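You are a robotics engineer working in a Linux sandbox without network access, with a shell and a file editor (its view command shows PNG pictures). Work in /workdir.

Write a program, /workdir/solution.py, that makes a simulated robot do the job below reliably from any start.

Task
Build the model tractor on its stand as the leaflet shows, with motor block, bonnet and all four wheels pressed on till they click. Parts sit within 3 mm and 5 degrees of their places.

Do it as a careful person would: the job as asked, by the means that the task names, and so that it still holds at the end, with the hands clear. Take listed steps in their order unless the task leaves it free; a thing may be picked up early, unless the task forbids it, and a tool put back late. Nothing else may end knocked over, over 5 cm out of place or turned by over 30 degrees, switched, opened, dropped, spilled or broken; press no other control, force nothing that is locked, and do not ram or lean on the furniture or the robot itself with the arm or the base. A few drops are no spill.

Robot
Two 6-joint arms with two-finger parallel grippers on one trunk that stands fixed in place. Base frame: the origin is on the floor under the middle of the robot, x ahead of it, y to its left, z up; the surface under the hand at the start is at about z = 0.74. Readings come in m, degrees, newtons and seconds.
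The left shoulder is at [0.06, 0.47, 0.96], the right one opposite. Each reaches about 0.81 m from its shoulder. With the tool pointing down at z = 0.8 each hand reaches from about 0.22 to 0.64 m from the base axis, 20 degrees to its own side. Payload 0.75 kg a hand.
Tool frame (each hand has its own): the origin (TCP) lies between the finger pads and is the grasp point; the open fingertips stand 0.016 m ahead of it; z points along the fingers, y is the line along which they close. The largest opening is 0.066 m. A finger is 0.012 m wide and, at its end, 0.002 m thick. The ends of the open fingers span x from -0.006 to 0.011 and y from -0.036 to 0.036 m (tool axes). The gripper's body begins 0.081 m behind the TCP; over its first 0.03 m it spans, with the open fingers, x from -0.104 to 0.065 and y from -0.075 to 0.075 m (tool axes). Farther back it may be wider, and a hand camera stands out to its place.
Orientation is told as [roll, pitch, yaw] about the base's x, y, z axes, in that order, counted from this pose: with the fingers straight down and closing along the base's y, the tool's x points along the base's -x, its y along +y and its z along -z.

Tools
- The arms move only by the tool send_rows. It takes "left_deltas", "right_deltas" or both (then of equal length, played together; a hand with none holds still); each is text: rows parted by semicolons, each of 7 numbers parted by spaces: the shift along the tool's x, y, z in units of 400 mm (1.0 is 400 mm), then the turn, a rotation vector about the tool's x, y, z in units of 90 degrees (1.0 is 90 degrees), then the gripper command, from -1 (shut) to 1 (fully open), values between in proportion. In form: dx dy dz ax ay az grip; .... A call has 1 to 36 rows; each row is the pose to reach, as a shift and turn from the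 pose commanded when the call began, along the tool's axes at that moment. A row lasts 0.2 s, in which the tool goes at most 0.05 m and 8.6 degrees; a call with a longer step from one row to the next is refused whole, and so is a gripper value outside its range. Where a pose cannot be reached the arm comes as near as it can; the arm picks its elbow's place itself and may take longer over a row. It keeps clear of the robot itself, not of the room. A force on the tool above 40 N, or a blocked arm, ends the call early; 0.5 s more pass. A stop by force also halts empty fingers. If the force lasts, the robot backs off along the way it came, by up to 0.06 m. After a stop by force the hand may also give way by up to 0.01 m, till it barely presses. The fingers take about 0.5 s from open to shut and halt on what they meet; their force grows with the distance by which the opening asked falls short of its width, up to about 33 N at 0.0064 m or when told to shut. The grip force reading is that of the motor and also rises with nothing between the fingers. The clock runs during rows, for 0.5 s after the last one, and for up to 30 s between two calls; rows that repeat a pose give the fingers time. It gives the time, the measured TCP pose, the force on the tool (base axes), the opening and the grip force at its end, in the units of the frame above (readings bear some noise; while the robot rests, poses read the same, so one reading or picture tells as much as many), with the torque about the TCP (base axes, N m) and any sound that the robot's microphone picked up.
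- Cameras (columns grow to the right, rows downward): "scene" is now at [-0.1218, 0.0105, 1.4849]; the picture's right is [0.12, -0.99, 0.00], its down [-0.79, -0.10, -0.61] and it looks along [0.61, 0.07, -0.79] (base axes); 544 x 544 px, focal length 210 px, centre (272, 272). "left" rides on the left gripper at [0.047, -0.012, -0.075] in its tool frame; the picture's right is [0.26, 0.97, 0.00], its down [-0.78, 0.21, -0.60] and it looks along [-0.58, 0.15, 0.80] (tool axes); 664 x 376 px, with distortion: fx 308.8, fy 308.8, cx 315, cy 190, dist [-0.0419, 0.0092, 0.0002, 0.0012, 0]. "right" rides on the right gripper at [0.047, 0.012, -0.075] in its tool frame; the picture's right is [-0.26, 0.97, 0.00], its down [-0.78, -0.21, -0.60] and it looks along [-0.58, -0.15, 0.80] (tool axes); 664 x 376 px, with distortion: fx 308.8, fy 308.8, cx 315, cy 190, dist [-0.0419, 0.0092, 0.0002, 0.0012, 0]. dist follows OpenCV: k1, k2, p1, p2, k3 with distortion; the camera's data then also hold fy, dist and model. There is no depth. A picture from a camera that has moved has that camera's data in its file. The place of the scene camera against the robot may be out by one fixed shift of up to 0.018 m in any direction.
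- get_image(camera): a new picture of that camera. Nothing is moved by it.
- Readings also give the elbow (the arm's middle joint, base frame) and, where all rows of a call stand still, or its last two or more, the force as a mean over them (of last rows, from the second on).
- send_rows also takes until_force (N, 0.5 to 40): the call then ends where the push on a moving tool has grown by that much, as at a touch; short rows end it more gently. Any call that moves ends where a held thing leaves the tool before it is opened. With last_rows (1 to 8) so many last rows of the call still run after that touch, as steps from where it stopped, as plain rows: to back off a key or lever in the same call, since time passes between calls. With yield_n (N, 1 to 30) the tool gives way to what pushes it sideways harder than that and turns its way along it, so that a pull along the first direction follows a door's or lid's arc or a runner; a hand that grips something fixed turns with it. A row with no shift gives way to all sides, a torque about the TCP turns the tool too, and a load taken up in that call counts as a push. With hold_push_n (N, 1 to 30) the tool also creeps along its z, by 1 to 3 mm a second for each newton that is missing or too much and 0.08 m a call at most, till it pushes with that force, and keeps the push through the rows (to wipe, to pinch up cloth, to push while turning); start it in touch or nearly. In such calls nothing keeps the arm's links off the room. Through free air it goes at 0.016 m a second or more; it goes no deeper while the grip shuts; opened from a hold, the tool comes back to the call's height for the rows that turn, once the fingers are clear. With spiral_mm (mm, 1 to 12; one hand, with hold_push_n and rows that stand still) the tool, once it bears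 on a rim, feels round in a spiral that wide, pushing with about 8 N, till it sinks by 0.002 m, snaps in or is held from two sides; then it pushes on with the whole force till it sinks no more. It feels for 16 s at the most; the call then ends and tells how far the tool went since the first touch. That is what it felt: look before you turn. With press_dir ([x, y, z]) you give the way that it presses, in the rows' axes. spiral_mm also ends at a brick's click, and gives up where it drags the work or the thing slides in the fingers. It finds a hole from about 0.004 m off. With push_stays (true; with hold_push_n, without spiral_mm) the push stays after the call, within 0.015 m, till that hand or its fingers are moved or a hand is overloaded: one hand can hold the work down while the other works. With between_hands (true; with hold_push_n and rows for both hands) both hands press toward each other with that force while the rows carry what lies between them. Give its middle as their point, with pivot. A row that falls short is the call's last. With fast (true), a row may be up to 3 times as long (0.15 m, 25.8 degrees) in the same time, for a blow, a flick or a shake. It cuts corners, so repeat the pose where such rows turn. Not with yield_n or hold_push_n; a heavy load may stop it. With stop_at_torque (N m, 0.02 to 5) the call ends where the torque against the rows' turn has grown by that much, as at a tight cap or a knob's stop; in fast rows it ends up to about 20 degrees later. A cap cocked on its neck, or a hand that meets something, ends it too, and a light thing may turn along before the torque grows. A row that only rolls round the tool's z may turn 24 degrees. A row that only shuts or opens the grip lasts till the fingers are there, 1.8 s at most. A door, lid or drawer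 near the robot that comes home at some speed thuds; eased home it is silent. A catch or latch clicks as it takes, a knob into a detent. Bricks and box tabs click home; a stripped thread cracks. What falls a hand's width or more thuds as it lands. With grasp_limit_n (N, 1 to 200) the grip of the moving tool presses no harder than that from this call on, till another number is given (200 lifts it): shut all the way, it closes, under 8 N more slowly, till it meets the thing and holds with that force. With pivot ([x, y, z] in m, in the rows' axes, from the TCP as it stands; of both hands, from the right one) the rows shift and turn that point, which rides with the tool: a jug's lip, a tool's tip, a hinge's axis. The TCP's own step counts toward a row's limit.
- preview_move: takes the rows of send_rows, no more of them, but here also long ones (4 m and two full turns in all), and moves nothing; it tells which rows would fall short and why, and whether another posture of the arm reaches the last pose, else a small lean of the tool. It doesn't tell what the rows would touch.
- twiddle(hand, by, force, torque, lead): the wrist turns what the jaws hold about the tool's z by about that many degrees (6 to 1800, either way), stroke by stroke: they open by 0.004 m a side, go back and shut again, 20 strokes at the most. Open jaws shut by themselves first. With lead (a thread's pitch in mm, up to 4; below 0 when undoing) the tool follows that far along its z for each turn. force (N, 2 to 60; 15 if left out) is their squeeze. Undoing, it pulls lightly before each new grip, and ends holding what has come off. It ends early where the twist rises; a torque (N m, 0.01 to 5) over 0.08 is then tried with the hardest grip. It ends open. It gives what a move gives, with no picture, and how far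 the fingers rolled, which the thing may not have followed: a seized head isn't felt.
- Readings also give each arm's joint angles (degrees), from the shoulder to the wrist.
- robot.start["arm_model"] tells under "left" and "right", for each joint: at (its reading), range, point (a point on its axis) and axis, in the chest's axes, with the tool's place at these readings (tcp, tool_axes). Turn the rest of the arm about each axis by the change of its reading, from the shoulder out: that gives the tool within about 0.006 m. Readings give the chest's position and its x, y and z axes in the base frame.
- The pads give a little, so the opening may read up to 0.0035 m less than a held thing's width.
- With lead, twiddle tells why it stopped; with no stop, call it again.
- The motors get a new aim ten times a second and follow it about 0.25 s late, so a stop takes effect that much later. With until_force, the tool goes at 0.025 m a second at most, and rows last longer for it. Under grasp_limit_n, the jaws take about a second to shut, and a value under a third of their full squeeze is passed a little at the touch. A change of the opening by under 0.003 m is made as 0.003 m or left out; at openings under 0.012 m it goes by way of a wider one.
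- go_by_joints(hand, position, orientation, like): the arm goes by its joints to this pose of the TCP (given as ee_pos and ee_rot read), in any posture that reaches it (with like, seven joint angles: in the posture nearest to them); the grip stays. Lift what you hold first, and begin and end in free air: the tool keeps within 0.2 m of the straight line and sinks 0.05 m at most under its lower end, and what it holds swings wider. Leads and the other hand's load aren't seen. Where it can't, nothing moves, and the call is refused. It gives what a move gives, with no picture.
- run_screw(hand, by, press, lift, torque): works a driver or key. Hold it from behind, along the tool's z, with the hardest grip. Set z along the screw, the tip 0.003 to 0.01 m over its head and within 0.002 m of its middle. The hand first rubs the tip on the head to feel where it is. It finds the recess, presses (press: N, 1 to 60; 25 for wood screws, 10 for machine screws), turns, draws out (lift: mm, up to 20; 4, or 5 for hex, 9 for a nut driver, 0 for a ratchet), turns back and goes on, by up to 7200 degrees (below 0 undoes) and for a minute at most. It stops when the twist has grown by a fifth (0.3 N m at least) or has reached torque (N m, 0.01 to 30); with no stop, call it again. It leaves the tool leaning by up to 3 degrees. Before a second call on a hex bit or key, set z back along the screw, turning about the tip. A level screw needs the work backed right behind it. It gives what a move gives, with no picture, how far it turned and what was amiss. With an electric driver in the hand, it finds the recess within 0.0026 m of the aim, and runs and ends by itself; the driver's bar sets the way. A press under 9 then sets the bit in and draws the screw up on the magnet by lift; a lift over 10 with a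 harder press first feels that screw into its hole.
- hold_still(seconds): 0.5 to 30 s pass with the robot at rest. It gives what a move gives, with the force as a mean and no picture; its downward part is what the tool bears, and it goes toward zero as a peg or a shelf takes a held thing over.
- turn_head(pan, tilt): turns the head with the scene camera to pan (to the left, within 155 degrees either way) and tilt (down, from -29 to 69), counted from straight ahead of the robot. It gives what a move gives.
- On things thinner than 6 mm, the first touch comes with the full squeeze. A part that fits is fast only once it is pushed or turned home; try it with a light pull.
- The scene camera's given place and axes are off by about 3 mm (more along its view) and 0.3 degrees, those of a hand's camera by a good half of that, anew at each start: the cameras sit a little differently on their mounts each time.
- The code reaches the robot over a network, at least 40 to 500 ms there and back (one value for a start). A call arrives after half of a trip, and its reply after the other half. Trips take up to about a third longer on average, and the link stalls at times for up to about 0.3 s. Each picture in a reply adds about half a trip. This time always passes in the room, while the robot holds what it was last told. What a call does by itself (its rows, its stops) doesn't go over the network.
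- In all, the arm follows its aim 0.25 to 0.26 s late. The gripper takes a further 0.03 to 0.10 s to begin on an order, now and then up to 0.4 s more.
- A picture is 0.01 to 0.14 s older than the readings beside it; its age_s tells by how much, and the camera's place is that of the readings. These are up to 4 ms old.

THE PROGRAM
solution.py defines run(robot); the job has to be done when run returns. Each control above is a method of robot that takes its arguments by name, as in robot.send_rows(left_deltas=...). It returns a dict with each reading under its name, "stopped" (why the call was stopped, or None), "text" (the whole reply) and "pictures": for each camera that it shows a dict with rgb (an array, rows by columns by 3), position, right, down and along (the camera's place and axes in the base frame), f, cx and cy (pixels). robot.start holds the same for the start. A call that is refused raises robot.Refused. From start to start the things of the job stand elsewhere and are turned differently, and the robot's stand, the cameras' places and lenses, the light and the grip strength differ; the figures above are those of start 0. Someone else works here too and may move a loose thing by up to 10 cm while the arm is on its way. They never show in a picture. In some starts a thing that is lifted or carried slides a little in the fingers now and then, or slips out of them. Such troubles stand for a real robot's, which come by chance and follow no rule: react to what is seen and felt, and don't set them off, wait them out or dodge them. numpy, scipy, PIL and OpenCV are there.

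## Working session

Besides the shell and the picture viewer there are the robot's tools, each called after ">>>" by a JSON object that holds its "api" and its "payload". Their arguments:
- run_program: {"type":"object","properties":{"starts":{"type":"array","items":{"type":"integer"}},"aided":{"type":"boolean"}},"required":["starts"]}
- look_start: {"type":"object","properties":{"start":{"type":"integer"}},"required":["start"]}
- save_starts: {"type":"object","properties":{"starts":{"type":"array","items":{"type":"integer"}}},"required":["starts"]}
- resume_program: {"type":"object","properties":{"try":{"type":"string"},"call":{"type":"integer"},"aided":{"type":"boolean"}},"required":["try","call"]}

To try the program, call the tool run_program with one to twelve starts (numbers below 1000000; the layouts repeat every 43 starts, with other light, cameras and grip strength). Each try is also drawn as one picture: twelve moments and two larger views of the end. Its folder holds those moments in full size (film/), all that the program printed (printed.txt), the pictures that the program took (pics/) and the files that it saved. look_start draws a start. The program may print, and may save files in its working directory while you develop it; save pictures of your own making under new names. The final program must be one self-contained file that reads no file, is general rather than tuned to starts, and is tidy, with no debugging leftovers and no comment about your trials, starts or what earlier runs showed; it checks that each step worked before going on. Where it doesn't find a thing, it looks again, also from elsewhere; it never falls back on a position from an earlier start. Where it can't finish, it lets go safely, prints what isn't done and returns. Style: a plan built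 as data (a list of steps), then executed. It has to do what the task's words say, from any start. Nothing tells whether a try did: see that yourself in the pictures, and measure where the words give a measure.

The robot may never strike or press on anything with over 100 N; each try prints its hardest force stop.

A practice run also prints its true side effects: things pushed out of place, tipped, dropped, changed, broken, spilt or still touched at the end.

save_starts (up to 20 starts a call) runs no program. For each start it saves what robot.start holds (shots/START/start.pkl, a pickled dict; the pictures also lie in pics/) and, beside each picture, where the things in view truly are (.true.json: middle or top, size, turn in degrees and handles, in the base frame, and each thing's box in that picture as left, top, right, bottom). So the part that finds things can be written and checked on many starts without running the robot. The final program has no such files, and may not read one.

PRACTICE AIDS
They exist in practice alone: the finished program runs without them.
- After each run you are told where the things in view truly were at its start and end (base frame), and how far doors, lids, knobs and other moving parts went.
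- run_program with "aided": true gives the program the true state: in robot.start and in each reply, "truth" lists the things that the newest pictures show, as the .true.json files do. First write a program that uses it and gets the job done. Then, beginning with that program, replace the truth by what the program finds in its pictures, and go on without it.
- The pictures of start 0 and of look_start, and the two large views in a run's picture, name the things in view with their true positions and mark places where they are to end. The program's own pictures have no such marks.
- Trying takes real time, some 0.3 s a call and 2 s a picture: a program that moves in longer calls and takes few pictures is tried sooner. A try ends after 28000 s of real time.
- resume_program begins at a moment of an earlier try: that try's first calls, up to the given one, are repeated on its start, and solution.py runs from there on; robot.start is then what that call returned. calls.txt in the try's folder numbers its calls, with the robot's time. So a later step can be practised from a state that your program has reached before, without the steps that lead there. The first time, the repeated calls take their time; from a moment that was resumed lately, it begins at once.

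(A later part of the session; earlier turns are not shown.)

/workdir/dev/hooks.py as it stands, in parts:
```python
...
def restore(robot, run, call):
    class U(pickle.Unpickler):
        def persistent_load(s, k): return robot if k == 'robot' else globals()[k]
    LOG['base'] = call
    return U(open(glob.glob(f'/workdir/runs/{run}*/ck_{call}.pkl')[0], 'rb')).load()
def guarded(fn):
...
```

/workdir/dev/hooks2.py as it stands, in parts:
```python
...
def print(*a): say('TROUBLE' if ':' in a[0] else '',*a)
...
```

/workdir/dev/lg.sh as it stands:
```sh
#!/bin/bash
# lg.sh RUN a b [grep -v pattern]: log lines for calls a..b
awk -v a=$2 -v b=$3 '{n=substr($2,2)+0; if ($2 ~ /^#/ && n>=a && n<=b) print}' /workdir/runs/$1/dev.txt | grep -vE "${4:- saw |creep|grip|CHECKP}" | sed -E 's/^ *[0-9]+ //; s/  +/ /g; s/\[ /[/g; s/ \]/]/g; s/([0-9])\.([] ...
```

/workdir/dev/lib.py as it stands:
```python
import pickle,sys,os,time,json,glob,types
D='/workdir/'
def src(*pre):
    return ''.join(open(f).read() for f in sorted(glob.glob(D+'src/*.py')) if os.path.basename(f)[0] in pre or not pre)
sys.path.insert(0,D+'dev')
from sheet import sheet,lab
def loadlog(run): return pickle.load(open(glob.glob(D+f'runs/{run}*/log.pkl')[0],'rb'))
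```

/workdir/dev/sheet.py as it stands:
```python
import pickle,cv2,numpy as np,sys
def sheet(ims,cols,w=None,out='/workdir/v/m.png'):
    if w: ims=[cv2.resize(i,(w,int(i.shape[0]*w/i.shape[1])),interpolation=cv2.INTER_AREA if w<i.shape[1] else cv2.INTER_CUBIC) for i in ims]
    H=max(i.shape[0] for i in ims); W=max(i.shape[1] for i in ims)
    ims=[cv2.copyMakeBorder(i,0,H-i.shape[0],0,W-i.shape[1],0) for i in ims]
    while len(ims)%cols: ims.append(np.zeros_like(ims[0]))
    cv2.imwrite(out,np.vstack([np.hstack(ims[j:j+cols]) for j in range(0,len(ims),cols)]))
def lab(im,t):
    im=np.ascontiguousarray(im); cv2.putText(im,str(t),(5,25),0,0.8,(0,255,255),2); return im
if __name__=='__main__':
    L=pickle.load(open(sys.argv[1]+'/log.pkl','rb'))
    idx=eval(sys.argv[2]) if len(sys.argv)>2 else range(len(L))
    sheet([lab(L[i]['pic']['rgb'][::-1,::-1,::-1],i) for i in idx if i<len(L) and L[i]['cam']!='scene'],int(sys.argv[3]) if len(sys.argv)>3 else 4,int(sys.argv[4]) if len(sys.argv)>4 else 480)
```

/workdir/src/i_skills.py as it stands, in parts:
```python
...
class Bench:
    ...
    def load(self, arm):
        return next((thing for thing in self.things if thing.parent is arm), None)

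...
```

```bash
cd /workdir; for s in 2 3 19 23; do echo "#### $s"; dev/lg.sh 014_start$s 0 999 " saw |creep|grip|CHECKP|spot|resynced|f.watch|before|< inspect|< pick  " 230 | sed -n '/===== 2/,$p' | head -70; done
```

```text
#### 2
#82 ===== 2 fit the motor block
#87 ways 2979/0.31 997/0.25 547/0.11 456/0.11
#87 < pick Hold(166 left w30 tcp[596 285 772] z[0.26 0.04 -0.96] x[0.9 0.2 0.3] inpart z[-0.3 -1 0] y[0 0 -1] p[6 10 15])
#95 < stop Hold(169 left w30 tcp[514 172 770] z[0.2 0.17 -0.97] x[0.7 0.6 0.3] inpart z[-0.3 -1 -0] y[-0 0 -1] p[3 9 15])
#102 < put motor block@[513 178 766] tilt90 yaw-140
#107 ways 3332/0.34 1359/0.28 735/0.13 625/0.15
#107 < pick Hold(163 left w30 tcp[513 173 773] z[0 -0.01 -1] x[0.8 0.7 -0] inpart z[0 -1 0] y[0 0 -1] p[3 11 15])
#115 < stop Hold(163 left w30 tcp[518 177 770] z[0 -0 -1] x[-0.5 0.9 -0] inpart z[0 -1 0] y[0 -0 -1] p[2 9 15])
#122 < put motor block@[515 177 764] tilt90 yaw-60
#127 ways 3755/0.35 1750/0.32 848/0.21 810/0.19
#127 < pick Hold(105 left w58 tcp[510 175 775] z[0.62 0.35 -0.7] x[-0.6 -0.4 -0.7] inpart z[0 -0.7 -0.7] y[-1 0 0] p[-0 14 23])
#135 < stop Hold(74 left w58 tcp[462 408 764] z[0.47 -0.54 -0.7] x[0.5 -0.5 0.7] inpart z[0 -0.7 -0.7] y[-1 -0 -0] p[-0 13 24])
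#142 < put motor block@[469 397 758] tilt0 yaw40
#146 ways 2984/0.35 1636/0.23 1107/0.19 1051/0.18
#146 < pick Hold(15 left w27 tcp[477 400 776] z[0 -0 -1] x[-0.8 -0.6 -0] inpart z[0 0 -1] y[0 1 -0] p[5 -0 36])
#161 >> the left tool went since the first touch: [-0.002, 0.0023, -0.008] | stopped in row 2 (left hand): it sank and bears again, or is held from two sides; the commanded pose is now the measured one
#161 after [1 0.8 0.9] r[1.6 1.1 0.3] dt 10.0 F [1 -2 3]
#162 TRIAL motor block 0 4 4 True [1 0.8 0.9] r[1.6 1.1 0.3]
#168 >> the left tool went since the first touch: [-0.001, 0.0008, -0.0061] | stopped in row 2 (left hand): it sank and bears again, or is held from two sides; the commanded pose is now the measured one
#168 after [0.8 -1.7 2.2] r[0.2 0 0] dt 6.3 F [0 1 0]
#169 TRIAL motor block 2 4 4 True [1.3 0.2 1.9] r[0.2 0.1 0]
#175 >> the left tool went since the first touch: [-0.004, 0.0003, -0.0008]
#175 after [5.8 -1.1 7.8] r[-0.4 -0 1.9] dt 17.0 F [10 -12 5]
#176 TRIAL motor block 3 5 4 False [7.8 1.3 7.8] r[-0.3 -0 1.9]
#182 >> the left tool went since the first touch: [-0.0003, 0.0012, -0.002]
#182 after [-0.1 2 9.5] r[1.2 0.4 -3] dt 17.1 F [3 -4 10]
#183 TRIAL motor block 2 4 8 False [-2 2.2 9.5] r[1.2 0.4 -3.1]
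#189 >> the left tool went since the first touch: [0.0002, 0.0009, -0.0012]
#189 after [1.4 0.2 10.9] r[0.5 -0.1 -0.9] dt 17.0 F [1 0 5]
#190 TRIAL motor block 3.5 6 8 False [-2 0.7 10.9] r[0.5 -0.1 -0.9]
#191 FITTING motor block left z [-0.19 -0.02 -0.98] x [1 -0 -0.2]
#197 f.push 3 2.0 [-0.9 -1 8.7] r[-0.2 0 -0] F [0 -1 3] 
#198 f.push 3 3.5 [-0.2 -2.7 8.5] r[-0.5 -0.2 -0] F [5 -8 8] 
#199 f.push 3 5.0 [1.7 -2.1 5.7] r[-0.9 -0.2 -0.2] F [-11 17 -2] 
#199 f.engage False [1.7 -2.1 5.7] r[-0.9 -0.2 -0.2] F [-11 17 -2] 
#204 f.witness True [0.3 -0.8 26] r[-0.4 -0.6 0] F [5 -6 -3] 
#208 f.push 3 2.0 [0.8 0.1 10.5] r[-0.5 -0 -0.2] F [-11 15 -1] 
#209 f.push 3 3.5 [-1.2 -0.9 12.5] r[0 0.4 0.1] F [8 -11 -1] 
#210 f.push 3 5.0 [0.9 -0.7 8.7] r[-0.2 -0.2 -0.2] F [-1 2 0] 
#210 f.engage False [0.9 -0.7 8.7] r[-0.2 -0.2 -0.2] F [-1 2 0] 
#215 f.witness True [-0.4 0.5 25] r[-0.3 3 -0.3] F [-0 1 -6] 
#218 f.engage True [1.1 -0.4 4.1] r[0.1 -0.3 0.2] F [13 -18 -3] 
#220 f.push 4 1.0 [1.2 -0.5 1.3] r[-0.1 -0.6 0.2] F [6 -6 10] 
#222 f.slide_on True [-0.6 -0.9 1] r[0.3 -0.6 0.1] F [10 -12 8] 
#223 f.push 9 [0.4 -0.9 1.1] r[0.3 -0.8 0.1] F [-1 2 13] 
#224 >> heard: snap
#224 f.push 12 [0.2 -1 0.2] r[0.5 -0.7 0.3] F [8 -12 16] CLICK
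#225 f.press_home True [0.4 -0.7 0.1] r[0.7 -0.7 0.4] F [11 -16 6] CLICK
#227 ===== 3 fit the grille
#233 ways 1224/0.27 812/0.22 783/0.17 724/0.18
#233 < pick Hold(17 left w16 tcp[424 138 789] z[-0.01 -0 -1] x[-0.9 0.5 0] inpart z[0 0 -1] y[1 0 -0] p[-0 -3 40])
#241 < stop Hold(74 left w16 tcp[474 153 788] z[-0.02 0.03 -1] x[-0 1 0] inpart z[-0 0 -1] y[1 0 -0] p[0 0 38])
#248 < put grille@[475 153 763] tilt0 yaw0
#253 ways 964/0.25 678/0.14 653/0.15 640/0.14
#253 < pick Hold(18 left w16 tcp[474 151 789] z[0.01 -0 -1] x[-0 1 -0] inpart z[0 0 -1] y[1 0 -0] p[-0 -3 40])
#261 < stop Hold(74 left w16 tcp[474 152 788] z[0.01 0.02 -1] x[0 1 0] inpart z[0 0 -1] y[1 -0 0] p[-0 -1 39])
#268 < put grille@[474 152 763] tilt0 yaw-0
#273 ways 676/0.24 442/0.14 439/0.14 417/0.14
#273 < pick Hold(18 left w16 tcp[474 150 789] z[0.01 0 -1] x[-0 1 0] inpart z[0 0 -1] y[1 0 -0] p[-0 -3 40])
#280 >> stopped in row 8 (left hand): the held thing left the tool; the commanded pose is now the measured one
#280 TROUBLE fit the grille: the grille slipped out of the fingers
#284 < refind_chassis
#324 < survey
#328 ways 1263/0.27 926/0.18 844/0.19 709/0.16
#328 < pick Hold(18 left w16 tcp[474 156 789] z[0.01 0.01 -1] x[0 1 0] inpart z[0 0 -1] y[1 0 -0] p[0 -3 40])
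#335 >> stopped in row 7 (left hand): the held thing left the tool; the commanded pose is now the measured one
#335 TROUBLE fit the grille: the grille slipped out of the fingers
#339 < refind_chassis
#339 FAILED fit the grille
#340 END ['fit the grille']
#### 3
#81 ===== 2 fit the motor block
#86 ways 3346/0.36 1432/0.32 724/0.15 719/0.16
#86 < pick Hold(195 left w30 tcp[600 313 773] z[-0 -0.01 -1] x[0.7 0.7 -0] inpart z[0 -1 0] y[0 0 -1] p[3 11 15])
#94 < stop Hold(191 left w30 tcp[506 152 771] z[0 0 -1] x[1 0 0] inpart z[-0 -1 0] y[-0 -0 -1] p[2 10 15])
#101 < put motor block@[510 154 765] tilt90 yaw-180
#106 ways 3528/0.37 1422/0.30 780/0.16 689/0.20
#106 < pick Hold(135 left w58 tcp[510 159 775] z[0.01 -0.71 -0.71] x[0 0.7 -0.7] inpart z[0 -0.7 -0.7] y[-1 0 0] p[-0 14 23])
#114 < stop Hold(112 left w58 tcp[430 206 772] z[0.7 -0.13 -0.7] x[0.7 -0.1 0.7] inpart z[-0 -0.7 -0.7] y[-1 0 0] p[0 14 23])
#121 < put motor block@[443 203 768] tilt0 yaw80
#125 ways 3744/0.32 2227/0.33 1534/0.18 988/0.18
#125 < pick Hold(32 left w27 tcp[444 198 773] z[0.1 0.48 -0.87] x[0.1 0.9 0.5] inpart z[0.5 0 -0.9] y[-0 -1 0] p[-6 -0 23])
#139 >> the left tool went since the first touch: [-0.0042, 0.0029, -0.0072] | stopped in row 2 (left hand): it sank and bears again, or is held from two sides; the commanded pose is now the measured one
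#139 after [-1.9 -0.1 2.1] r[-0.1 -1.7 0.3] dt 9.0 F [-3 6 1]
#140 TRIAL motor block 0 4 4 True [-1.5 -0 2.2] r[0 -2.1 0.3]
#146 >> the left tool went since the first touch: [-0.0002, 0.0008, -0.0056] | stopped in row 2 (left hand): it sank and bears again, or is held from two sides; the commanded pose is now the measured one
#146 after [0.3 0.4 1.8] r[-0.4 -0.8 -0.2] dt 6.2 F [-3 5 2]
#147 TRIAL motor block 2 4 4 True [-1.9 0.3 2] r[-0.2 -0.9 -0.2]
#153 >> the left tool went since the first touch: [-0.0015, -0.0021, -0.0069] | stopped in row 2 (left hand): it sank and bears again, or is held from two sides; the commanded pose is now the measured one
#153 after [-0 -2.2 1.7] r[0.2 -0.6 -0.6] dt 10.3 F [-3 5 2]
#154 TRIAL motor block 3 5 4 True [-1.7 0.3 1.7] r[0.2 -0.6 -0.5]
#160 >> the left tool went since the first touch: [-0.0007, 0.0011, -0.0014] | heard: snap | stopped in row 2 (left hand): it sank and bears again, or is held from two sides; the commanded pose is now the measured one
#160 after [-0.1 0.9 0.6] r[-0.8 -1.8 0.1] dt 11.1 F [-1 4 -2]
#161 TRIAL motor block 2 4 8 True [-2 0.7 0.6] r[-0.8 -1.8 0.1]
#163 ===== 3 fit the grille
#168 ways 1516/0.39 910/0.20 886/0.20 885/0.20
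#168 < pick Hold(53 left w30 tcp[386 119 772] z[0.47 -0.21 -0.86] x[-0.8 0.3 -0.5] inpart z[0.5 -0 -0.9] y[-0 1 0] p[-7 0 23])
#176 TROUBLE fit the grille: the fingers did not close on the grille as they should
#179 < refind_chassis
#185 ways 1591/0.39 1051/0.23 1010/0.24 837/0.30
#185 < pick Hold(49 left w30 tcp[386 118 772] z[0.48 -0.16 -0.86] x[-0.8 0.3 -0.5] inpart z[0.5 -0 -0.9] y[-0 1 0] p[-7 0 23])
#199 >> the left tool went since the first touch: [-0.0009, 0.0012, -0.0077] | stopped in row 2 (left hand): it sank and bears again, or is held from two sides; the commanded pose is now the measured one
#199 after [-0.7 -0.7 0.1] r[-0.2 -0.5 -0.1] dt 6.6 F [-5 10 0]
#200 TRIAL grille 0 4 4 True [-0.7 -0.8 -0] r[-0.3 -0.6 -0.1]
#206 >> the left tool went since the first touch: [-0.0003, 0.0004, -0.0067] | stopped in row 2 (left hand): it sank and bears again, or is held from two sides; the commanded pose is now the measured one
#206 after [1.3 0.8 0.1] r[-0.3 -0.8 0.1] dt 6.8 F [-6 9 -1]
#207 TRIAL grille 2 4 4 True [-0.2 -0.2 0] r[-0.4 -1.1 0.2]
#213 >> the left tool went since the first touch: [-0.0015, 0.0027, 0.0001]
#213 after [0.6 -0.7 0.4] r[-1.4 -2.4 -0.3] dt 18.1 F [6 -3 8]
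#214 TRIAL grille 3 5 4 True [-1 1.6 0.8] r[-1.5 -2.5 -0.2]
#220 >> the left tool went since the first touch: [-0.0019, 0.0036, -0.0001]
#220 after [-0.2 2.9 0.4] r[-1.2 -3.4 0.8] dt 17.8 F [2 6 10]
#221 TRIAL grille 2 4 8 True [-2.1 3.2 0.7] r[-1.1 -3.5 0.6]
#223 NOT SEEN left chassis
#227 >> the left tool went since the first touch: [-0.0037, 0.0012, -0.0078] | stopped in row 2 (left hand): it sank and bears again, or is held from two sides; the commanded pose is now the measured one
#227 after [-0.9 -0.1 0.9] r[-0.8 -2.2 0.2] dt 8.9 F [-3 6 -0]
#228 TRIAL grille 3.5 6 8 True [-2 2.9 0.8] r[-0.6 -2.6 0.1]
#229 FITTING grille left z [0.52 -0.08 -0.85] x [-0.8 0.1 -0.5]
#235 f.push 3 2.0 [0.6 -0.7 9.3] r[-0 0.1 0.2] F [1 -0 0] 
#236 f.push 3 3.5 [-0 -0.3 9] r[0.1 -0.1 -0] F [4 -8 -2] 
#237 f.push 3 5.0 [0.5 2 9.2] r[0.2 0 0.1] F [0 2 -2] 
#237 f.engage False [0.5 2 9.2] r[0.2 0 0.1] F [0 2 -2] 
#241 NOT SEEN right grille
#242 f.witness False [2.5 0.8 25.3] r[-0.1 -0.6 0.2] F [2 -3 -5] 
#246 f.push 3 2.0 [-2 0.3 2.2] r[0.3 0.8 0.1] F [-3 8 0] 
#246 f.engage True [-2 0.3 2.2] r[0.3 0.8 0.1] F [-3 8 0] 
#248 f.push 4 1.0 [-1.1 0.2 1] r[0.2 0.3 0.4] F [-5 12 7] 
#250 f.slide_on True [-0.7 -0.8 0.4] r[0.3 -0.1 0.1] F [1 -2 7] 
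#253 < sits True grille@[441 -51 820] tilt1 yaw-7 TRUE[1 -2 1] tilt0 yaw-7
#254 END []
#254 real 979.61 cpu 150.1
#### 19
#57 ===== 2 fit the motor block
#61 ways 4262/0.44 1787/0.38 1100/0.18 1059/0.22
#61 < pick Hold(192 left w58 tcp[509 346 778] z[-0 -0.01 -1] x[-0.9 0.4 -0] inpart z[0 -1 0] y[1 -0 0] p[0 16 17])
#69 < stop Hold(167 left w58 tcp[520 198 778] z[-0 0.01 -1] x[1 0.2 -0] inpart z[-0 -1 0] y[1 -0 0] p[0 17 16])
#76 < put motor block@[517 197 764] tilt90 yaw-80
#80 ways 4288/0.39 2043/0.35 1343/0.22 1032/0.29
#80 < pick Hold(110 left w58 tcp[513 196 775] z[0.7 0.11 -0.7] x[-0.7 -0.1 -0.7] inpart z[-0 -0.7 -0.7] y[-1 0 -0] p[0 14 23])
#88 < stop Hold(80 left w58 tcp[517 211 773] z[0.01 -0.7 -0.71] x[0 -0.7 0.7] inpart z[0 -0.7 -0.7] y[-1 -0 -0] p[-0 15 24])
#95 < put motor block@[518 198 768] tilt1 yaw-0
#99 ways 2640/0.37 1840/0.32 889/0.21 888/0.25
#99 < pick Hold(0 left w27 tcp[523 196 776] z[0.01 -0.01 -1] x[-1 0 -0] inpart z[-0 -0 -1] y[0 1 0] p[5 0 26])
#113 >> the left tool went since the first touch: [-0.0001, -0.0002, 0.0]
#113 after [0.2 0.9 1.2] r[0.1 0.4 0.2] dt 17.8 F [3 -4 4]
#114 TRIAL motor block 0 4 4 True [0.2 0.9 1.2] r[0.2 0.4 0.1]
#120 >> the left tool went since the first touch: [-0.0001, 0.0004, 0.0]
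#120 after [-0.7 -1 0.7] r[-0 -0.5 -0.1] dt 17.8 F [-18 17 9]
#121 TRIAL motor block 2 4 4 True [0.9 0.3 0.9] r[-0 -0.6 0]
#127 >> the left tool went since the first touch: [-0.0108, 0.0025, -0.0005]
#127 after [10.2 2.6 7.8] r[0.8 1 2.4] dt 15.6 F [10 -12 6]
#128 TRIAL motor block 3 5 4 False [9.1 5.7 7.9] r[0.9 1.1 2.3]
#134 >> the left tool went since the first touch: [-0.0005, 0.0018, -0.0046]
#134 after [0.2 -1.3 6.2] r[-0.5 -0.7 0.2] dt 16.8 F [-13 14 14]
#135 TRIAL motor block 2 4 8 False [-1.5 -2.1 6.4] r[-0.6 -0.7 0.2]
#141 >> the left tool went since the first touch: [-0.0012, -0.0023, -0.0073] | stopped in row 2 (left hand): it sank and bears again, or is held from two sides; the commanded pose is now the measured one
#141 after [-0.9 4.1 0] r[2 0.8 0.3] dt 8.5 F [4 -4 5]
#142 TRIAL motor block 3.5 6 8 True [0.3 0.9 0] r[2.1 0.7 0.3]
#143 FITTING motor block left z [-0.04 -0 -1] x [1 0 -0]
#149 f.push 3 2.0 [1.3 -0.6 7.6] r[-0.4 -0.1 -0.2] F [3 -4 -3] 
#150 f.push 3 3.5 [1 -0.4 7.3] r[-0.1 -0.1 -0.2] F [2 -3 -3] 
#151 f.push 3 5.0 [-0.6 0.1 8.3] r[0.1 0.1 0.2] F [3 -4 -1] 
#151 f.engage False [-0.6 0.1 8.3] r[0.1 0.1 0.2] F [3 -4 -1] 
#156 f.witness True [-0.9 0.9 25.7] r[0.5 0.2 -0.1] F [3 -3 -6] 
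#160 f.push 3 2.0 [0.8 0 6.8] r[0 0 -0.2] F [1 -2 0] 
#161 f.push 3 3.5 [1 -0.1 5.5] r[-0.1 -0.1 0.2] F [3 -3 -0] 
#162 f.push 3 5.0 [1.3 -0.5 4.1] r[-0.3 -0.2 -0.1] F [-6 8 -1] 
#162 f.engage True [1.3 -0.5 4.1] r[-0.3 -0.2 -0.1] F [-6 8 -1] 
#164 f.push 4 1.0 [0.8 -0.1 1.8] r[0 0 -0.1] F [0 1 9] 
#166 f.slide_on True [0.5 -0.4 1.3] r[-0.1 -1.4 -0.4] F [0 -0 5] 
#167 f.push 9 [0.4 0.5 1.4] r[-0 -1.3 -0.4] F [5 -6 15] 
#168 f.push 12 [0.3 0.5 1.4] r[0.1 -1.2 -0.4] F [1 -1 18] 
#169 >> heard: snap
#169 f.push 15 [0.7 0.2 -0] r[0.1 -1.2 -0.4] F [3 -3 19] CLICK
#170 f.press_home True [0.8 0.3 -0] r[0.2 -1.1 -0.4] F [3 -4 7] CLICK
#172 ===== 3 fit the grille
#177 ways 1469/0.32 886/0.25 869/0.25 811/0.24
#177 < pick Hold(17 left w16 tcp[383 211 789] z[0 -0.03 -1] x[1 0.1 0] inpart z[-0 -0 -1] y[-1 0 -0] p[0 3 40])
#185 < stop Hold(74 left w16 tcp[526 198 788] z[-0.01 -0.03 -1] x[-0.9 0.5 -0] inpart z[0 0 -1] y[-1 -0 -0] p[-0 2 39])
#192 < put grille@[523 199 762] tilt0 yaw-120
#197 ways 1252/0.30 693/0.21 594/0.20 509/0.18
#197 < pick Hold(17 left w16 tcp[526 197 789] z[0.01 -0 -1] x[-0.9 0.5 -0] inpart z[-0 -0 -1] y[-1 0 -0] p[0 3 40])
#211 >> the left tool went since the first touch: [-0.0008, 0.0005, -0.0009]
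#211 after [-0.3 0.8 -1.4] r[0.9 0.6 1.5] dt 18.2 F [6 -6 12]
#212 TRIAL grille 0 4 4 True [-0.3 0.8 -1.3] r[0.9 0.6 1.5]
#218 >> the left tool went since the first touch: [0.0032, -0.0012, -0.008] | stopped in row 2 (left hand): it sank and bears again, or is held from two sides; the commanded pose is now the measured one
#218 after [-3 1.4 -1] r[0.4 -0.1 -0.1] dt 7.2 F [4 -4 6]
#219 TRIAL grille 2 4 4 True [-0.9 1.4 -1] r[0.4 -0.1 -0.1]
#225 >> the left tool went since the first touch: [-0.0024, 0.0019, -0.0081] | stopped in row 2 (left hand): it sank and bears again, or is held from two sides; the commanded pose is now the measured one
#225 after [1.1 -1.2 -1.1] r[0.7 0.5 0.2] dt 5.9 F [5 -8 5]
#226 TRIAL grille 3 5 4 True [-1 1 -1] r[0.7 0.5 0.2]
#232 >> the left tool went since the first touch: [-0.0004, -0.0003, -0.0008]
#232 after [-1.7 3.2 -2] r[0.7 0.8 1.3] dt 18.0 F [9 -10 8]
#233 TRIAL grille 2 4 8 True [-0.8 1.5 -2] r[0.8 0.9 1.3]
#239 >> the left tool went since the first touch: [0.001, 0.0024, -0.0079] | stopped in row 2 (left hand): it sank and bears again, or is held from two sides; the commanded pose is now the measured one
#239 after [-2.1 -1.5 -1.4] r[0.3 -0.2 -0] dt 6.5 F [3 -4 5]
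#240 TRIAL grille 3.5 6 8 True [-1.4 1.8 -1.4] r[0.3 -0.2 0.1]
#241 FITTING grille left z [-0.02 -0.08 -1] x [0 1 -0.1]
#246 f.engage True [-1 0.8 0.5] r[0.4 0.1 -0.2] F [1 -2 -1] 
#248 f.push 4 1.0 [-1.1 1 -1] r[0.3 0.2 -0.3] F [-2 1 5] 
#250 f.slide_on True [-0.8 0.2 -0.9] r[-0.2 0.2 -0.2] F [-1 2 4] 
#253 < sits True grille@[355 38 819] tilt1 yaw-179 TRUE[-2 -2 2] tilt0 yaw-180
#### 23
#81 ===== 2 fit the motor block
#86 ways 4341/0.41 1932/0.37 1009/0.19 904/0.17
#86 < pick Hold(164 left w30 tcp[617 246 763] z[0.26 -0.01 -0.96] x[1 -0.1 0.3] inpart z[0.3 -1 0] y[-0 -0 1] p[-6 10 15])
#94 < stop Hold(164 left w30 tcp[308 391 762] z[-0.12 0.24 -0.96] x[-0.5 0.8 0.3] inpart z[0.3 -1 0] y[0 0 1] p[-3 10 15])
#101 < put motor block@[311 397 755] tilt90 yaw120
#106 ways 5603/0.44 2134/0.34 1516/0.25 1446/0.27
#106 < pick Hold(116 left w58 tcp[313 400 766] z[-0.62 -0.35 -0.7] x[0.6 0.4 -0.7] inpart z[0 -0.7 -0.7] y[-1 -0 0] p[-0 14 23])
#114 < stop Hold(64 left w58 tcp[310 407 764] z[-0 -0.7 -0.72] x[0 -0.7 0.7] inpart z[-0 -0.7 -0.7] y[-1 0 0] p[0 13 24])
#121 < put motor block@[310 396 758] tilt0 yaw-0
#125 ways 3447/0.43 2393/0.31 1658/0.25 1229/0.24
#125 < pick Hold(0 left w27 tcp[317 394 766] z[0 0.01 -1] x[-1 -0 -0] inpart z[0 -0 -1] y[0 1 0] p[5 0 26])
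#139 >> the left tool went since the first touch: [-0.0025, 0.0003, -0.0094] | stopped in row 2 (left hand): it sank and bears again, or is held from two sides; the commanded pose is now the measured one
#139 after [1.5 0.4 1.4] r[1.4 0.6 -0.4] dt 5.5 F [2 -3 1]
#140 TRIAL motor block 0 4 4 True [1.5 0.4 1.4] r[1.4 0.6 -0.4]
#146 >> the left tool went since the first touch: [-0.0019, 0.003, -0.0072] | stopped in row 2 (left hand): it sank and bears again, or is held from two sides; the commanded pose is now the measured one
#146 after [2 -1.4 1.1] r[1.2 0.3 0.1] dt 6.6 F [2 -4 5]
#147 TRIAL motor block 2 4 4 True [1 0.4 1.3] r[1.2 0.3 0.1]
#153 >> the left tool went since the first touch: [0.0001, 0.0016, -0.0066] | stopped in row 2 (left hand): it sank and bears again, or is held from two sides; the commanded pose is now the measured one
#153 after [0.9 -2.5 1.6] r[-0.5 -0.3 0] dt 4.5 F [-5 7 -1]
#154 TRIAL motor block 3 5 4 True [0.6 0.4 1.4] r[-0.4 -0.3 0]
#160 >> the left tool went since the first touch: [-0.0022, 0.0011, -0.0074] | stopped in row 2 (left hand): it sank and bears again, or is held from two sides; the commanded pose is now the measured one
#160 after [2.3 0 1.2] r[1.2 0.5 0.3] dt 9.7 F [3 -5 5]
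#161 TRIAL motor block 2 4 8 True [0.4 0.4 1.2] r[1.2 0.5 0.2]
#167 >> the left tool went since the first touch: [0.0009, -0.0042, -0.0011]
#167 after [-2 6.6 7.1] r[0.3 -0.6 0.4] dt 17.5 F [-13 15 8]
#168 TRIAL motor block 3.5 6 8 False [-1.9 10.4 7.4] r[0.1 -0.7 0.4]
#169 FITTING motor block left z [-0.1 -0.01 -1] x [1 -0 -0.1]
#175 f.push 3 2.0 [-0.5 0.3 10.6] r[0 0.3 0.1] F [3 -5 -0] 
#176 f.push 3 3.5 [2.3 -0.3 10.3] r[-0.4 -0.2 -0.1] F [5 -8 -1] 
#177 f.push 3 5.0 [1.8 -1.7 9.2] r[-0.4 -0.2 0] F [-4 6 -3] 
#177 f.engage False [1.8 -1.7 9.2] r[-0.4 -0.2 0] F [-4 6 -3] 
#182 f.witness True [1 1.5 28.9] r[0.3 1.2 -0] F [2 -4 -5] 
#186 f.push 3 2.0 [1.8 -1.4 2.3] r[-0.2 -0.4 -0.5] F [7 -13 -5] 
#186 f.engage True [1.8 -1.4 2.3] r[-0.2 -0.4 -0.5] F [7 -13 -5] 
#188 f.push 4 1.0 [1.8 -1.4 1.6] r[-0.1 -0.5 -0] F [-5 7 3] 
#190 f.slide_on True [-0.4 -0.6 1.5] r[0.4 0.1 0.1] F [7 -12 5] 
#191 f.push 9 [0.2 0 1.2] r[0.5 0 0.2] F [5 -9 12] 
#192 f.push 12 [0.3 0.1 1.2] r[0.5 0 0.2] F [3 -5 14] 
#193 >> heard: snap
#193 f.push 15 [0.1 0.1 0] r[0.6 0.1 0.3] F [5 -10 18] CLICK
#194 f.press_home True [0 -0 0.1] r[0.6 0.1 0.3] F [7 -10 5] CLICK
#196 ===== 3 fit the grille
#201 ways 1912/0.37 1343/0.32 1140/0.29 965/0.26
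#201 < pick Hold(17 left w16 tcp[411 132 789] z[0 -0.04 -1] x[0.9 0.4 -0] inpart z[0 0 -1] y[-1 -0 0] p[-0 3 40])
#215 >> the left tool went since the first touch: [-0.0002, -0.0007, -0.0001]
#215 after [-0.4 0.9 0] r[-0.5 0.4 1] dt 18.0 F [7 -8 5]
#216 TRIAL grille 0 4 4 True [-0.3 0.7 -0] r[-0.6 0.4 1.1]
#222 >> the left tool went since the first touch: [-0.0029, 0.0019, -0.0081] | stopped in row 2 (left hand): it sank and bears again, or is held from two sides; the commanded pose is now the measured one
#222 after [1.5 1.4 -0.6] r[1.1 0.8 -0.1] dt 6.7 F [1 -2 2]
#223 TRIAL grille 2 4 4 True [-0.5 1 -0.6] r[1.2 0.9 -0.1]
#229 >> the left tool went since the first touch: [-0.0022, -0.0008, -0.0078] | stopped in row 2 (left hand): it sank and bears again, or is held from two sides; the commanded pose is now the measured one
#229 after [0.4 3.4 -0.2] r[1.1 0.7 0.4] dt 9.7 F [2 -3 1]
#230 TRIAL grille 3 5 4 True [-0.3 0.7 -0.2] r[1.2 0.8 0.4]
#236 >> the left tool went since the first touch: [0.0006, -0.0008, 0.0]
#236 after [0.6 -0.7 -0.5] r[-1.4 -0.9 -0.1] dt 17.6 F [-9 21 13]
#237 TRIAL grille 2 4 8 True [-0.4 0.8 -0.2] r[-1.4 -1 -0.1]
#243 >> the left tool went since the first touch: [0.0031, -0.002, -0.008] | stopped in row 2 (left hand): it sank and bears again, or is held from two sides; the commanded pose is now the measured one
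#243 after [-3.2 3.4 -0.4] r[0.3 0.1 -0.1] dt 6.7 F [0 -1 3]
#244 TRIAL grille 3.5 6 8 True [-0.5 0.9 -0.5] r[0.3 0.1 -0.2]
#245 FITTING grille left z [-0.02 -0.02 -1] x [0 1 -0]
#251 f.push 3 2.0 [-2.6 0.8 8.4] r[0.3 0.3 0.1] F [1 -3 2] 
#252 f.push 3 3.5 [-0.6 -0.5 8] r[-0.2 0.1 0.1] F [2 -4 1] 
#253 f.push 3 5.0 [0.4 -1 7.8] r[-0.3 -0 -0.1] F [-0 -1 -0] 
#253 f.engage False [0.4 -1 7.8] r[-0.3 -0 -0.1] F [-0 -1 -0] 
#258 f.witness True [-1 0.9 29] r[0.6 0.4 -0.3] F [3 -7 -4] 
#262 f.push 3 2.0 [1.9 -2.2 7.9] r[-0.6 -0.3 -0.1] F [-0 0 0] 
#263 f.push 3 3.5 [2 -1 7.9] r[-0.3 -0.2 -0.2] F [2 -5 1] 
#264 f.push 3 5.0 [0.5 -1.7 9.3] r[-0.4 -0.2 0.1] F [-3 6 1] 
#264 f.engage False [0.5 -1.7 9.3] r[-0.4 -0.2 0.1] F [-3 6 1] 
#269 f.witness True [-0.4 -0.8 27.1] r[1.2 -0.3 -0.3] F [1 -3 -3] 
```

```bash
cd /workdir && dev/lg.sh 014_start23 269 999 " saw |creep|CHECKP|spot|resynced|f.watch|before|< inspect" 200; echo; dev/lg.sh 014_start2 228 281 " saw |CHECKP|spot|resynced|f.watch|before" 200; for s in 2 3 19 23; do dev/lg.sh 014_start$s 0 90 "saw|creep|CHECKP|spot|grip|ways|pick|inspect|==" | head -8; done; grep -h route runs/014*/dev.txt | head -20
```

```text
#269 f.witness True [-0.4 -0.8 27.1] r[1.2 -0.3 -0.3] F [1 -3 -3] 
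#273 f.push 3 2.0 [1.4 -0.9 8.7] r[-0.5 -0.3 0] F [-3 7 -2] 
#274 f.push 3 3.5 [-0.1 -1 8.1] r[-0.3 -0.3 0] F [5 -11 -2] 
#275 f.push 3 5.0 [3 -0.3 8.9] r[-0.4 -0.3 -0.2] F [2 -3 -1] 
#275 f.engage False [3 -0.3 8.9] r[-0.4 -0.3 -0.2] F [2 -3 -1] 
#276 < stop Hold(74 left w16 tcp[309 390 779] z[0.01 -0 -1] x[0 -1 0] inpart z[0 -0 -1] y[-1 -0 -0] p[-0 3 39])
#282 grip 31 gap 31.2 0.1
#283 < put grille@[312 388 753] tilt0 yaw0
#283 TROUBLE fit the grille: the grille does not go on
#286 < refind_chassis
#287 TROUBLE fit the grille: there is no place to look from
#289 < refind_chassis
#289 FAILED fit the grille
#290 END ['fit the grille']
#290 real 1172.96 cpu 171.22

#228 grip 66.0 gap 65.8 0.0
#233 ways 1224/0.27 812/0.22 783/0.17 724/0.18
#233 < inspect True grille@[421 140 763] tilt1 yaw59 TRUE[-4 -1 1] tilt0 yaw60
#233 < pick Hold(17 left w16 tcp[424 138 789] z[-0.01 -0 -1] x[-0.9 0.5 0] inpart z[0 0 -1] y[1 0 -0] p[-0 -3 40])
#236 creep [0.6 -1.1 1.1] 0.4
#237 creep [-0.6 0.8 -0.7] 0.3
#239 grip 0 gap 15.0 25.0
#239 < pick grille@[421 140 763] tilt0 yaw60
#241 < stop Hold(74 left w16 tcp[474 153 788] z[-0.02 0.03 -1] x[-0 1 0] inpart z[-0 0 -1] y[1 0 -0] p[0 0 38])
#244 creep [0.6 -0 -1.7] 0.2
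#245 creep [0.8 0.1 0.8] 0.1
#247 grip 31 gap 31.0 0.1
#248 < put grille@[475 153 763] tilt0 yaw0
#249 grip 66.0 gap 66.0 0.1
#253 ways 964/0.25 678/0.14 653/0.15 640/0.14
#253 < inspect True grille@[475 154 763] tilt1 yaw0 TRUE[-4 -0 1] tilt0 yaw0
#253 < pick Hold(18 left w16 tcp[474 151 789] z[0.01 -0 -1] x[-0 1 -0] inpart z[0 0 -1] y[1 0 -0] p[-0 -3 40])
#256 creep [0.3 -1.8 2.5] 0.4
#257 creep [-1.4 -0.3 -1] 0.3
#259 grip 0 gap 15.0 25.2
#259 < pick grille@[475 154 763] tilt0 yaw0
#261 < stop Hold(74 left w16 tcp[474 152 788] z[0.01 0.02 -1] x[0 1 0] inpart z[0 0 -1] y[1 -0 0] p[-0 -1 39])
#264 creep [0.9 -2.1 1.9] 0.5
#265 creep [-1.9 -0.4 -0.7] 0.4
#267 grip 31 gap 31.0 0.1
#268 < put grille@[474 152 763] tilt0 yaw-0
#269 grip 66.0 gap 66.0 0.0
#273 ways 676/0.24 442/0.14 439/0.14 417/0.14
#273 < inspect True grille@[475 153 763] tilt1 yaw0 TRUE[-5 0 1] tilt0 yaw0
#273 < pick Hold(18 left w16 tcp[474 150 789] z[0.01 0 -1] x[-0 1 0] inpart z[0 0 -1] y[1 0 -0] p[-0 -3 40])
#276 creep [-0.3 -1.6 0.3] 0.4
#277 creep [1.3 0.9 0.4] 0.4
#279 grip 0 gap 15.0 24.9
#279 < pick grille@[476 153 763] tilt0 yaw0
#280 >> stopped in row 8 (left hand): the held thing left the tool; the commanded pose is now the measured one
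#280 TROUBLE fit the grille: the grille slipped out of the fingers
#57 < survey
#57 stand [472.43 -15.88 739.95] 179.42 -> [350 -15.88 739.95] front 256.0
#82 < refind_chassis
#57 < survey
#57 stand [540.94 16.59 739.95] -6.09 -> [372 -43.41 739.95] front 298.0
#81 < refind_chassis
#57 < survey
#57 stand [422.18 37.28 739.88] -179.37 -> [422.18 37.28 739.88] front 211.0
#69 < stop Hold(167 left w58 tcp[520 198 778] z[-0 0.01 -1] x[1 0.2 -0] inpart z[-0 -1 0] y[1 -0 0] p[0 17 16])
#76 < put motor block@[517 197 764] tilt90 yaw-80
#88 < stop Hold(80 left w58 tcp[517 211 773] z[0.01 -0.7 -0.71] x[0 -0.7 0.7] inpart z[0 -0.7 -0.7] y[-1 -0 -0] p[-0 15 24])
#57 < survey
#57 stand [467.49 -11.25 739.94] -179.54 -> [350 -11.25 739.94] front 253.0
#81 < refind_chassis
```

```bash
cd /workdir && dev/lg.sh 014_start2 280 300 "CHECKP" 200 | head -20; python3 - <<'EOF'
import pickle
L=pickle.load(open('/workdir/runs/014_start2/log.pkl','rb'))
print([(p['call'],p['cam']) for p in L['pics'] if 278<p['call']<300])
print(L['calls'][279][1]['left_deltas'].count(';')+1)
EOF
cat dev/ov.py
```

```text
#280 >> stopped in row 8 (left hand): the held thing left the tool; the commanded pose is now the measured one
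#280 TROUBLE fit the grille: the grille slipped out of the fingers
#284 saw r chassis 0.46 927 [-0.1 0.4 -0.5] [0.2 0.1 -0.4]
#284 < refind_chassis
#286 grip 66.0 gap 66.0 0.1
#294 < spot False grille@[477 153 791] tilt0 yaw1
[(284, 'right'), (288, 'left'), (290, 'left'), (292, 'left'), (294, 'left'), (297, 'right'), (299, 'right')]
8
# ov.py RUN 'calls' cols width [raw]
import sys; sys.path.insert(0,'/workdir/dev')
from lib import *
exec(src()); np.set_printoptions(precision=1,suppress=True,linewidth=170)
KINDS={k.name:k for k in [CHASSIS,*EASIEST_FIRST]}
def rundir(run): return glob.glob(D+f'runs/{run}')[0]
def pics(run):
    L=loadlog(run)['pics']; fs=sorted((f for f in glob.glob(rundir(run)+'/pics/*.png') if not os.path.basename(f).startswith('000') and 'scene' not in f),key=lambda f:int(os.path.basename(f).split('_')[0]))
    for p,f in zip(L,fs[-len(L):]): p['file']=f
    return L
def mk(p):
    f=p['file']
    P=Picture(dict(p['pic'],rgb=cv2.imread(f)[...,::-1].copy())); P.pose=p.get('pose2',p['pose']); P.white=p['white']; P.block(finger_model(round(p['gap'],1)),P.pose@inverse(p['mount'])); P.truth=p["truth"]; P.restore_red(); return P
def model_of(name,fitted):
    m=KINDS[name].model
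    return Model(m.solids+[s.at(pl) for n,pl in fitted for s in KINDS[n].model.solids]) if fitted else m
def overlay(P,items,k=2):
    im=cv2.resize((255*(P.rgb[...,::-1]/255)**.7).astype(np.uint8),None,fx=k,fy=k,interpolation=cv2.INTER_CUBIC)
    for model,inc,col in items:
        e=visible_edges(P,model,inc,spacing=3.5)
        for q in P.project(apply(inc,e.points)): cv2.circle(im,tuple(np.rint(((q+.5)*k-.5)*8).astype(int).tolist()),8,col,-1,cv2.LINE_AA,3)
    return im
if __name__=='__main__':
    run=sys.argv[1]; L={p['call']:p for p in pics(run)}; ims=[]
    for c in eval(sys.argv[2]):
        if c not in L: continue
        p=L[c]; P=mk(p)
        items=[] if len(sys.argv)>5 else [(model_of(n,f),after,((0,255,0) if n=='chassis' else (255,0,255)) if r else (0,0,255)) for n,before,after,r,f in p.get('tried',[])]
        ims.append(lab(overlay(P,items)[::-1,::-1].copy(),f"{c} {p['cam']}"))
    sheet(ims,int(sys.argv[3]),int(sys.argv[4]))
```

```bash
cd /workdir && python3 dev/ov.py 014_start2 '[288,290,292,294,279,278,275,272]' 2 664 raw
```

```text
(no output)
```

View /workdir/v/m.png

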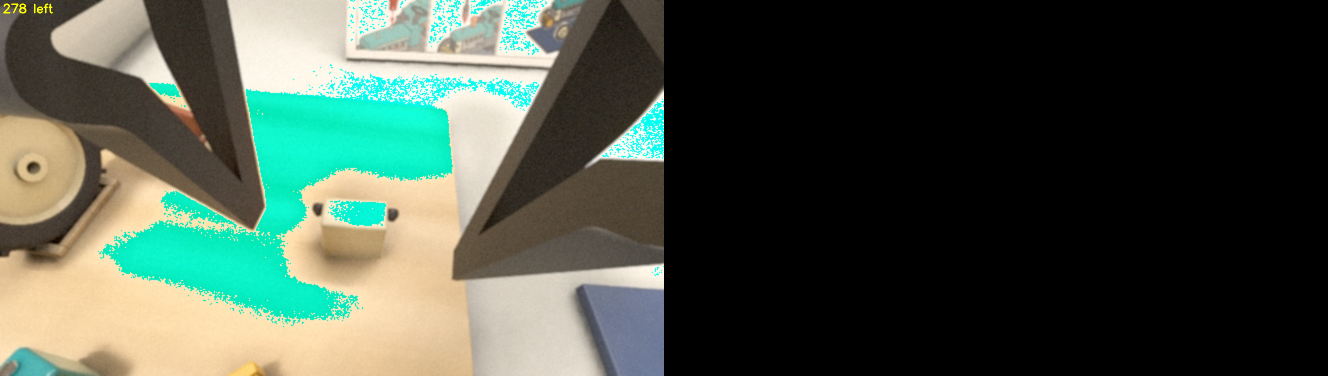

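```bash
cd /workdir && sed -i "s#glob.glob(D+f'runs/{run}\*/log.pkl')\[0\]#sorted(glob.glob(D+f'runs/{run}*/log.pkl'),key=len)[0]#" dev/lib.py && sed -i "s#(255\*(P.rgb\[...,::-1\]/255)\*\*.7)#(255*(P.rgb[...,::-1].clip(0,255)/255)**.7)#" dev/ov.py && sed -i "s#glob.glob(f'/workdir/runs/{run}\*/ck_{call}.pkl')\[0\]#f'/workdir/runs/{run}/ck_{call}.pkl'#" dev/hooks.py && python3 dev/ov.py 014_start2 '[288,290,292,294,275,240]' 2 664 raw
```

```text
(no output)
```

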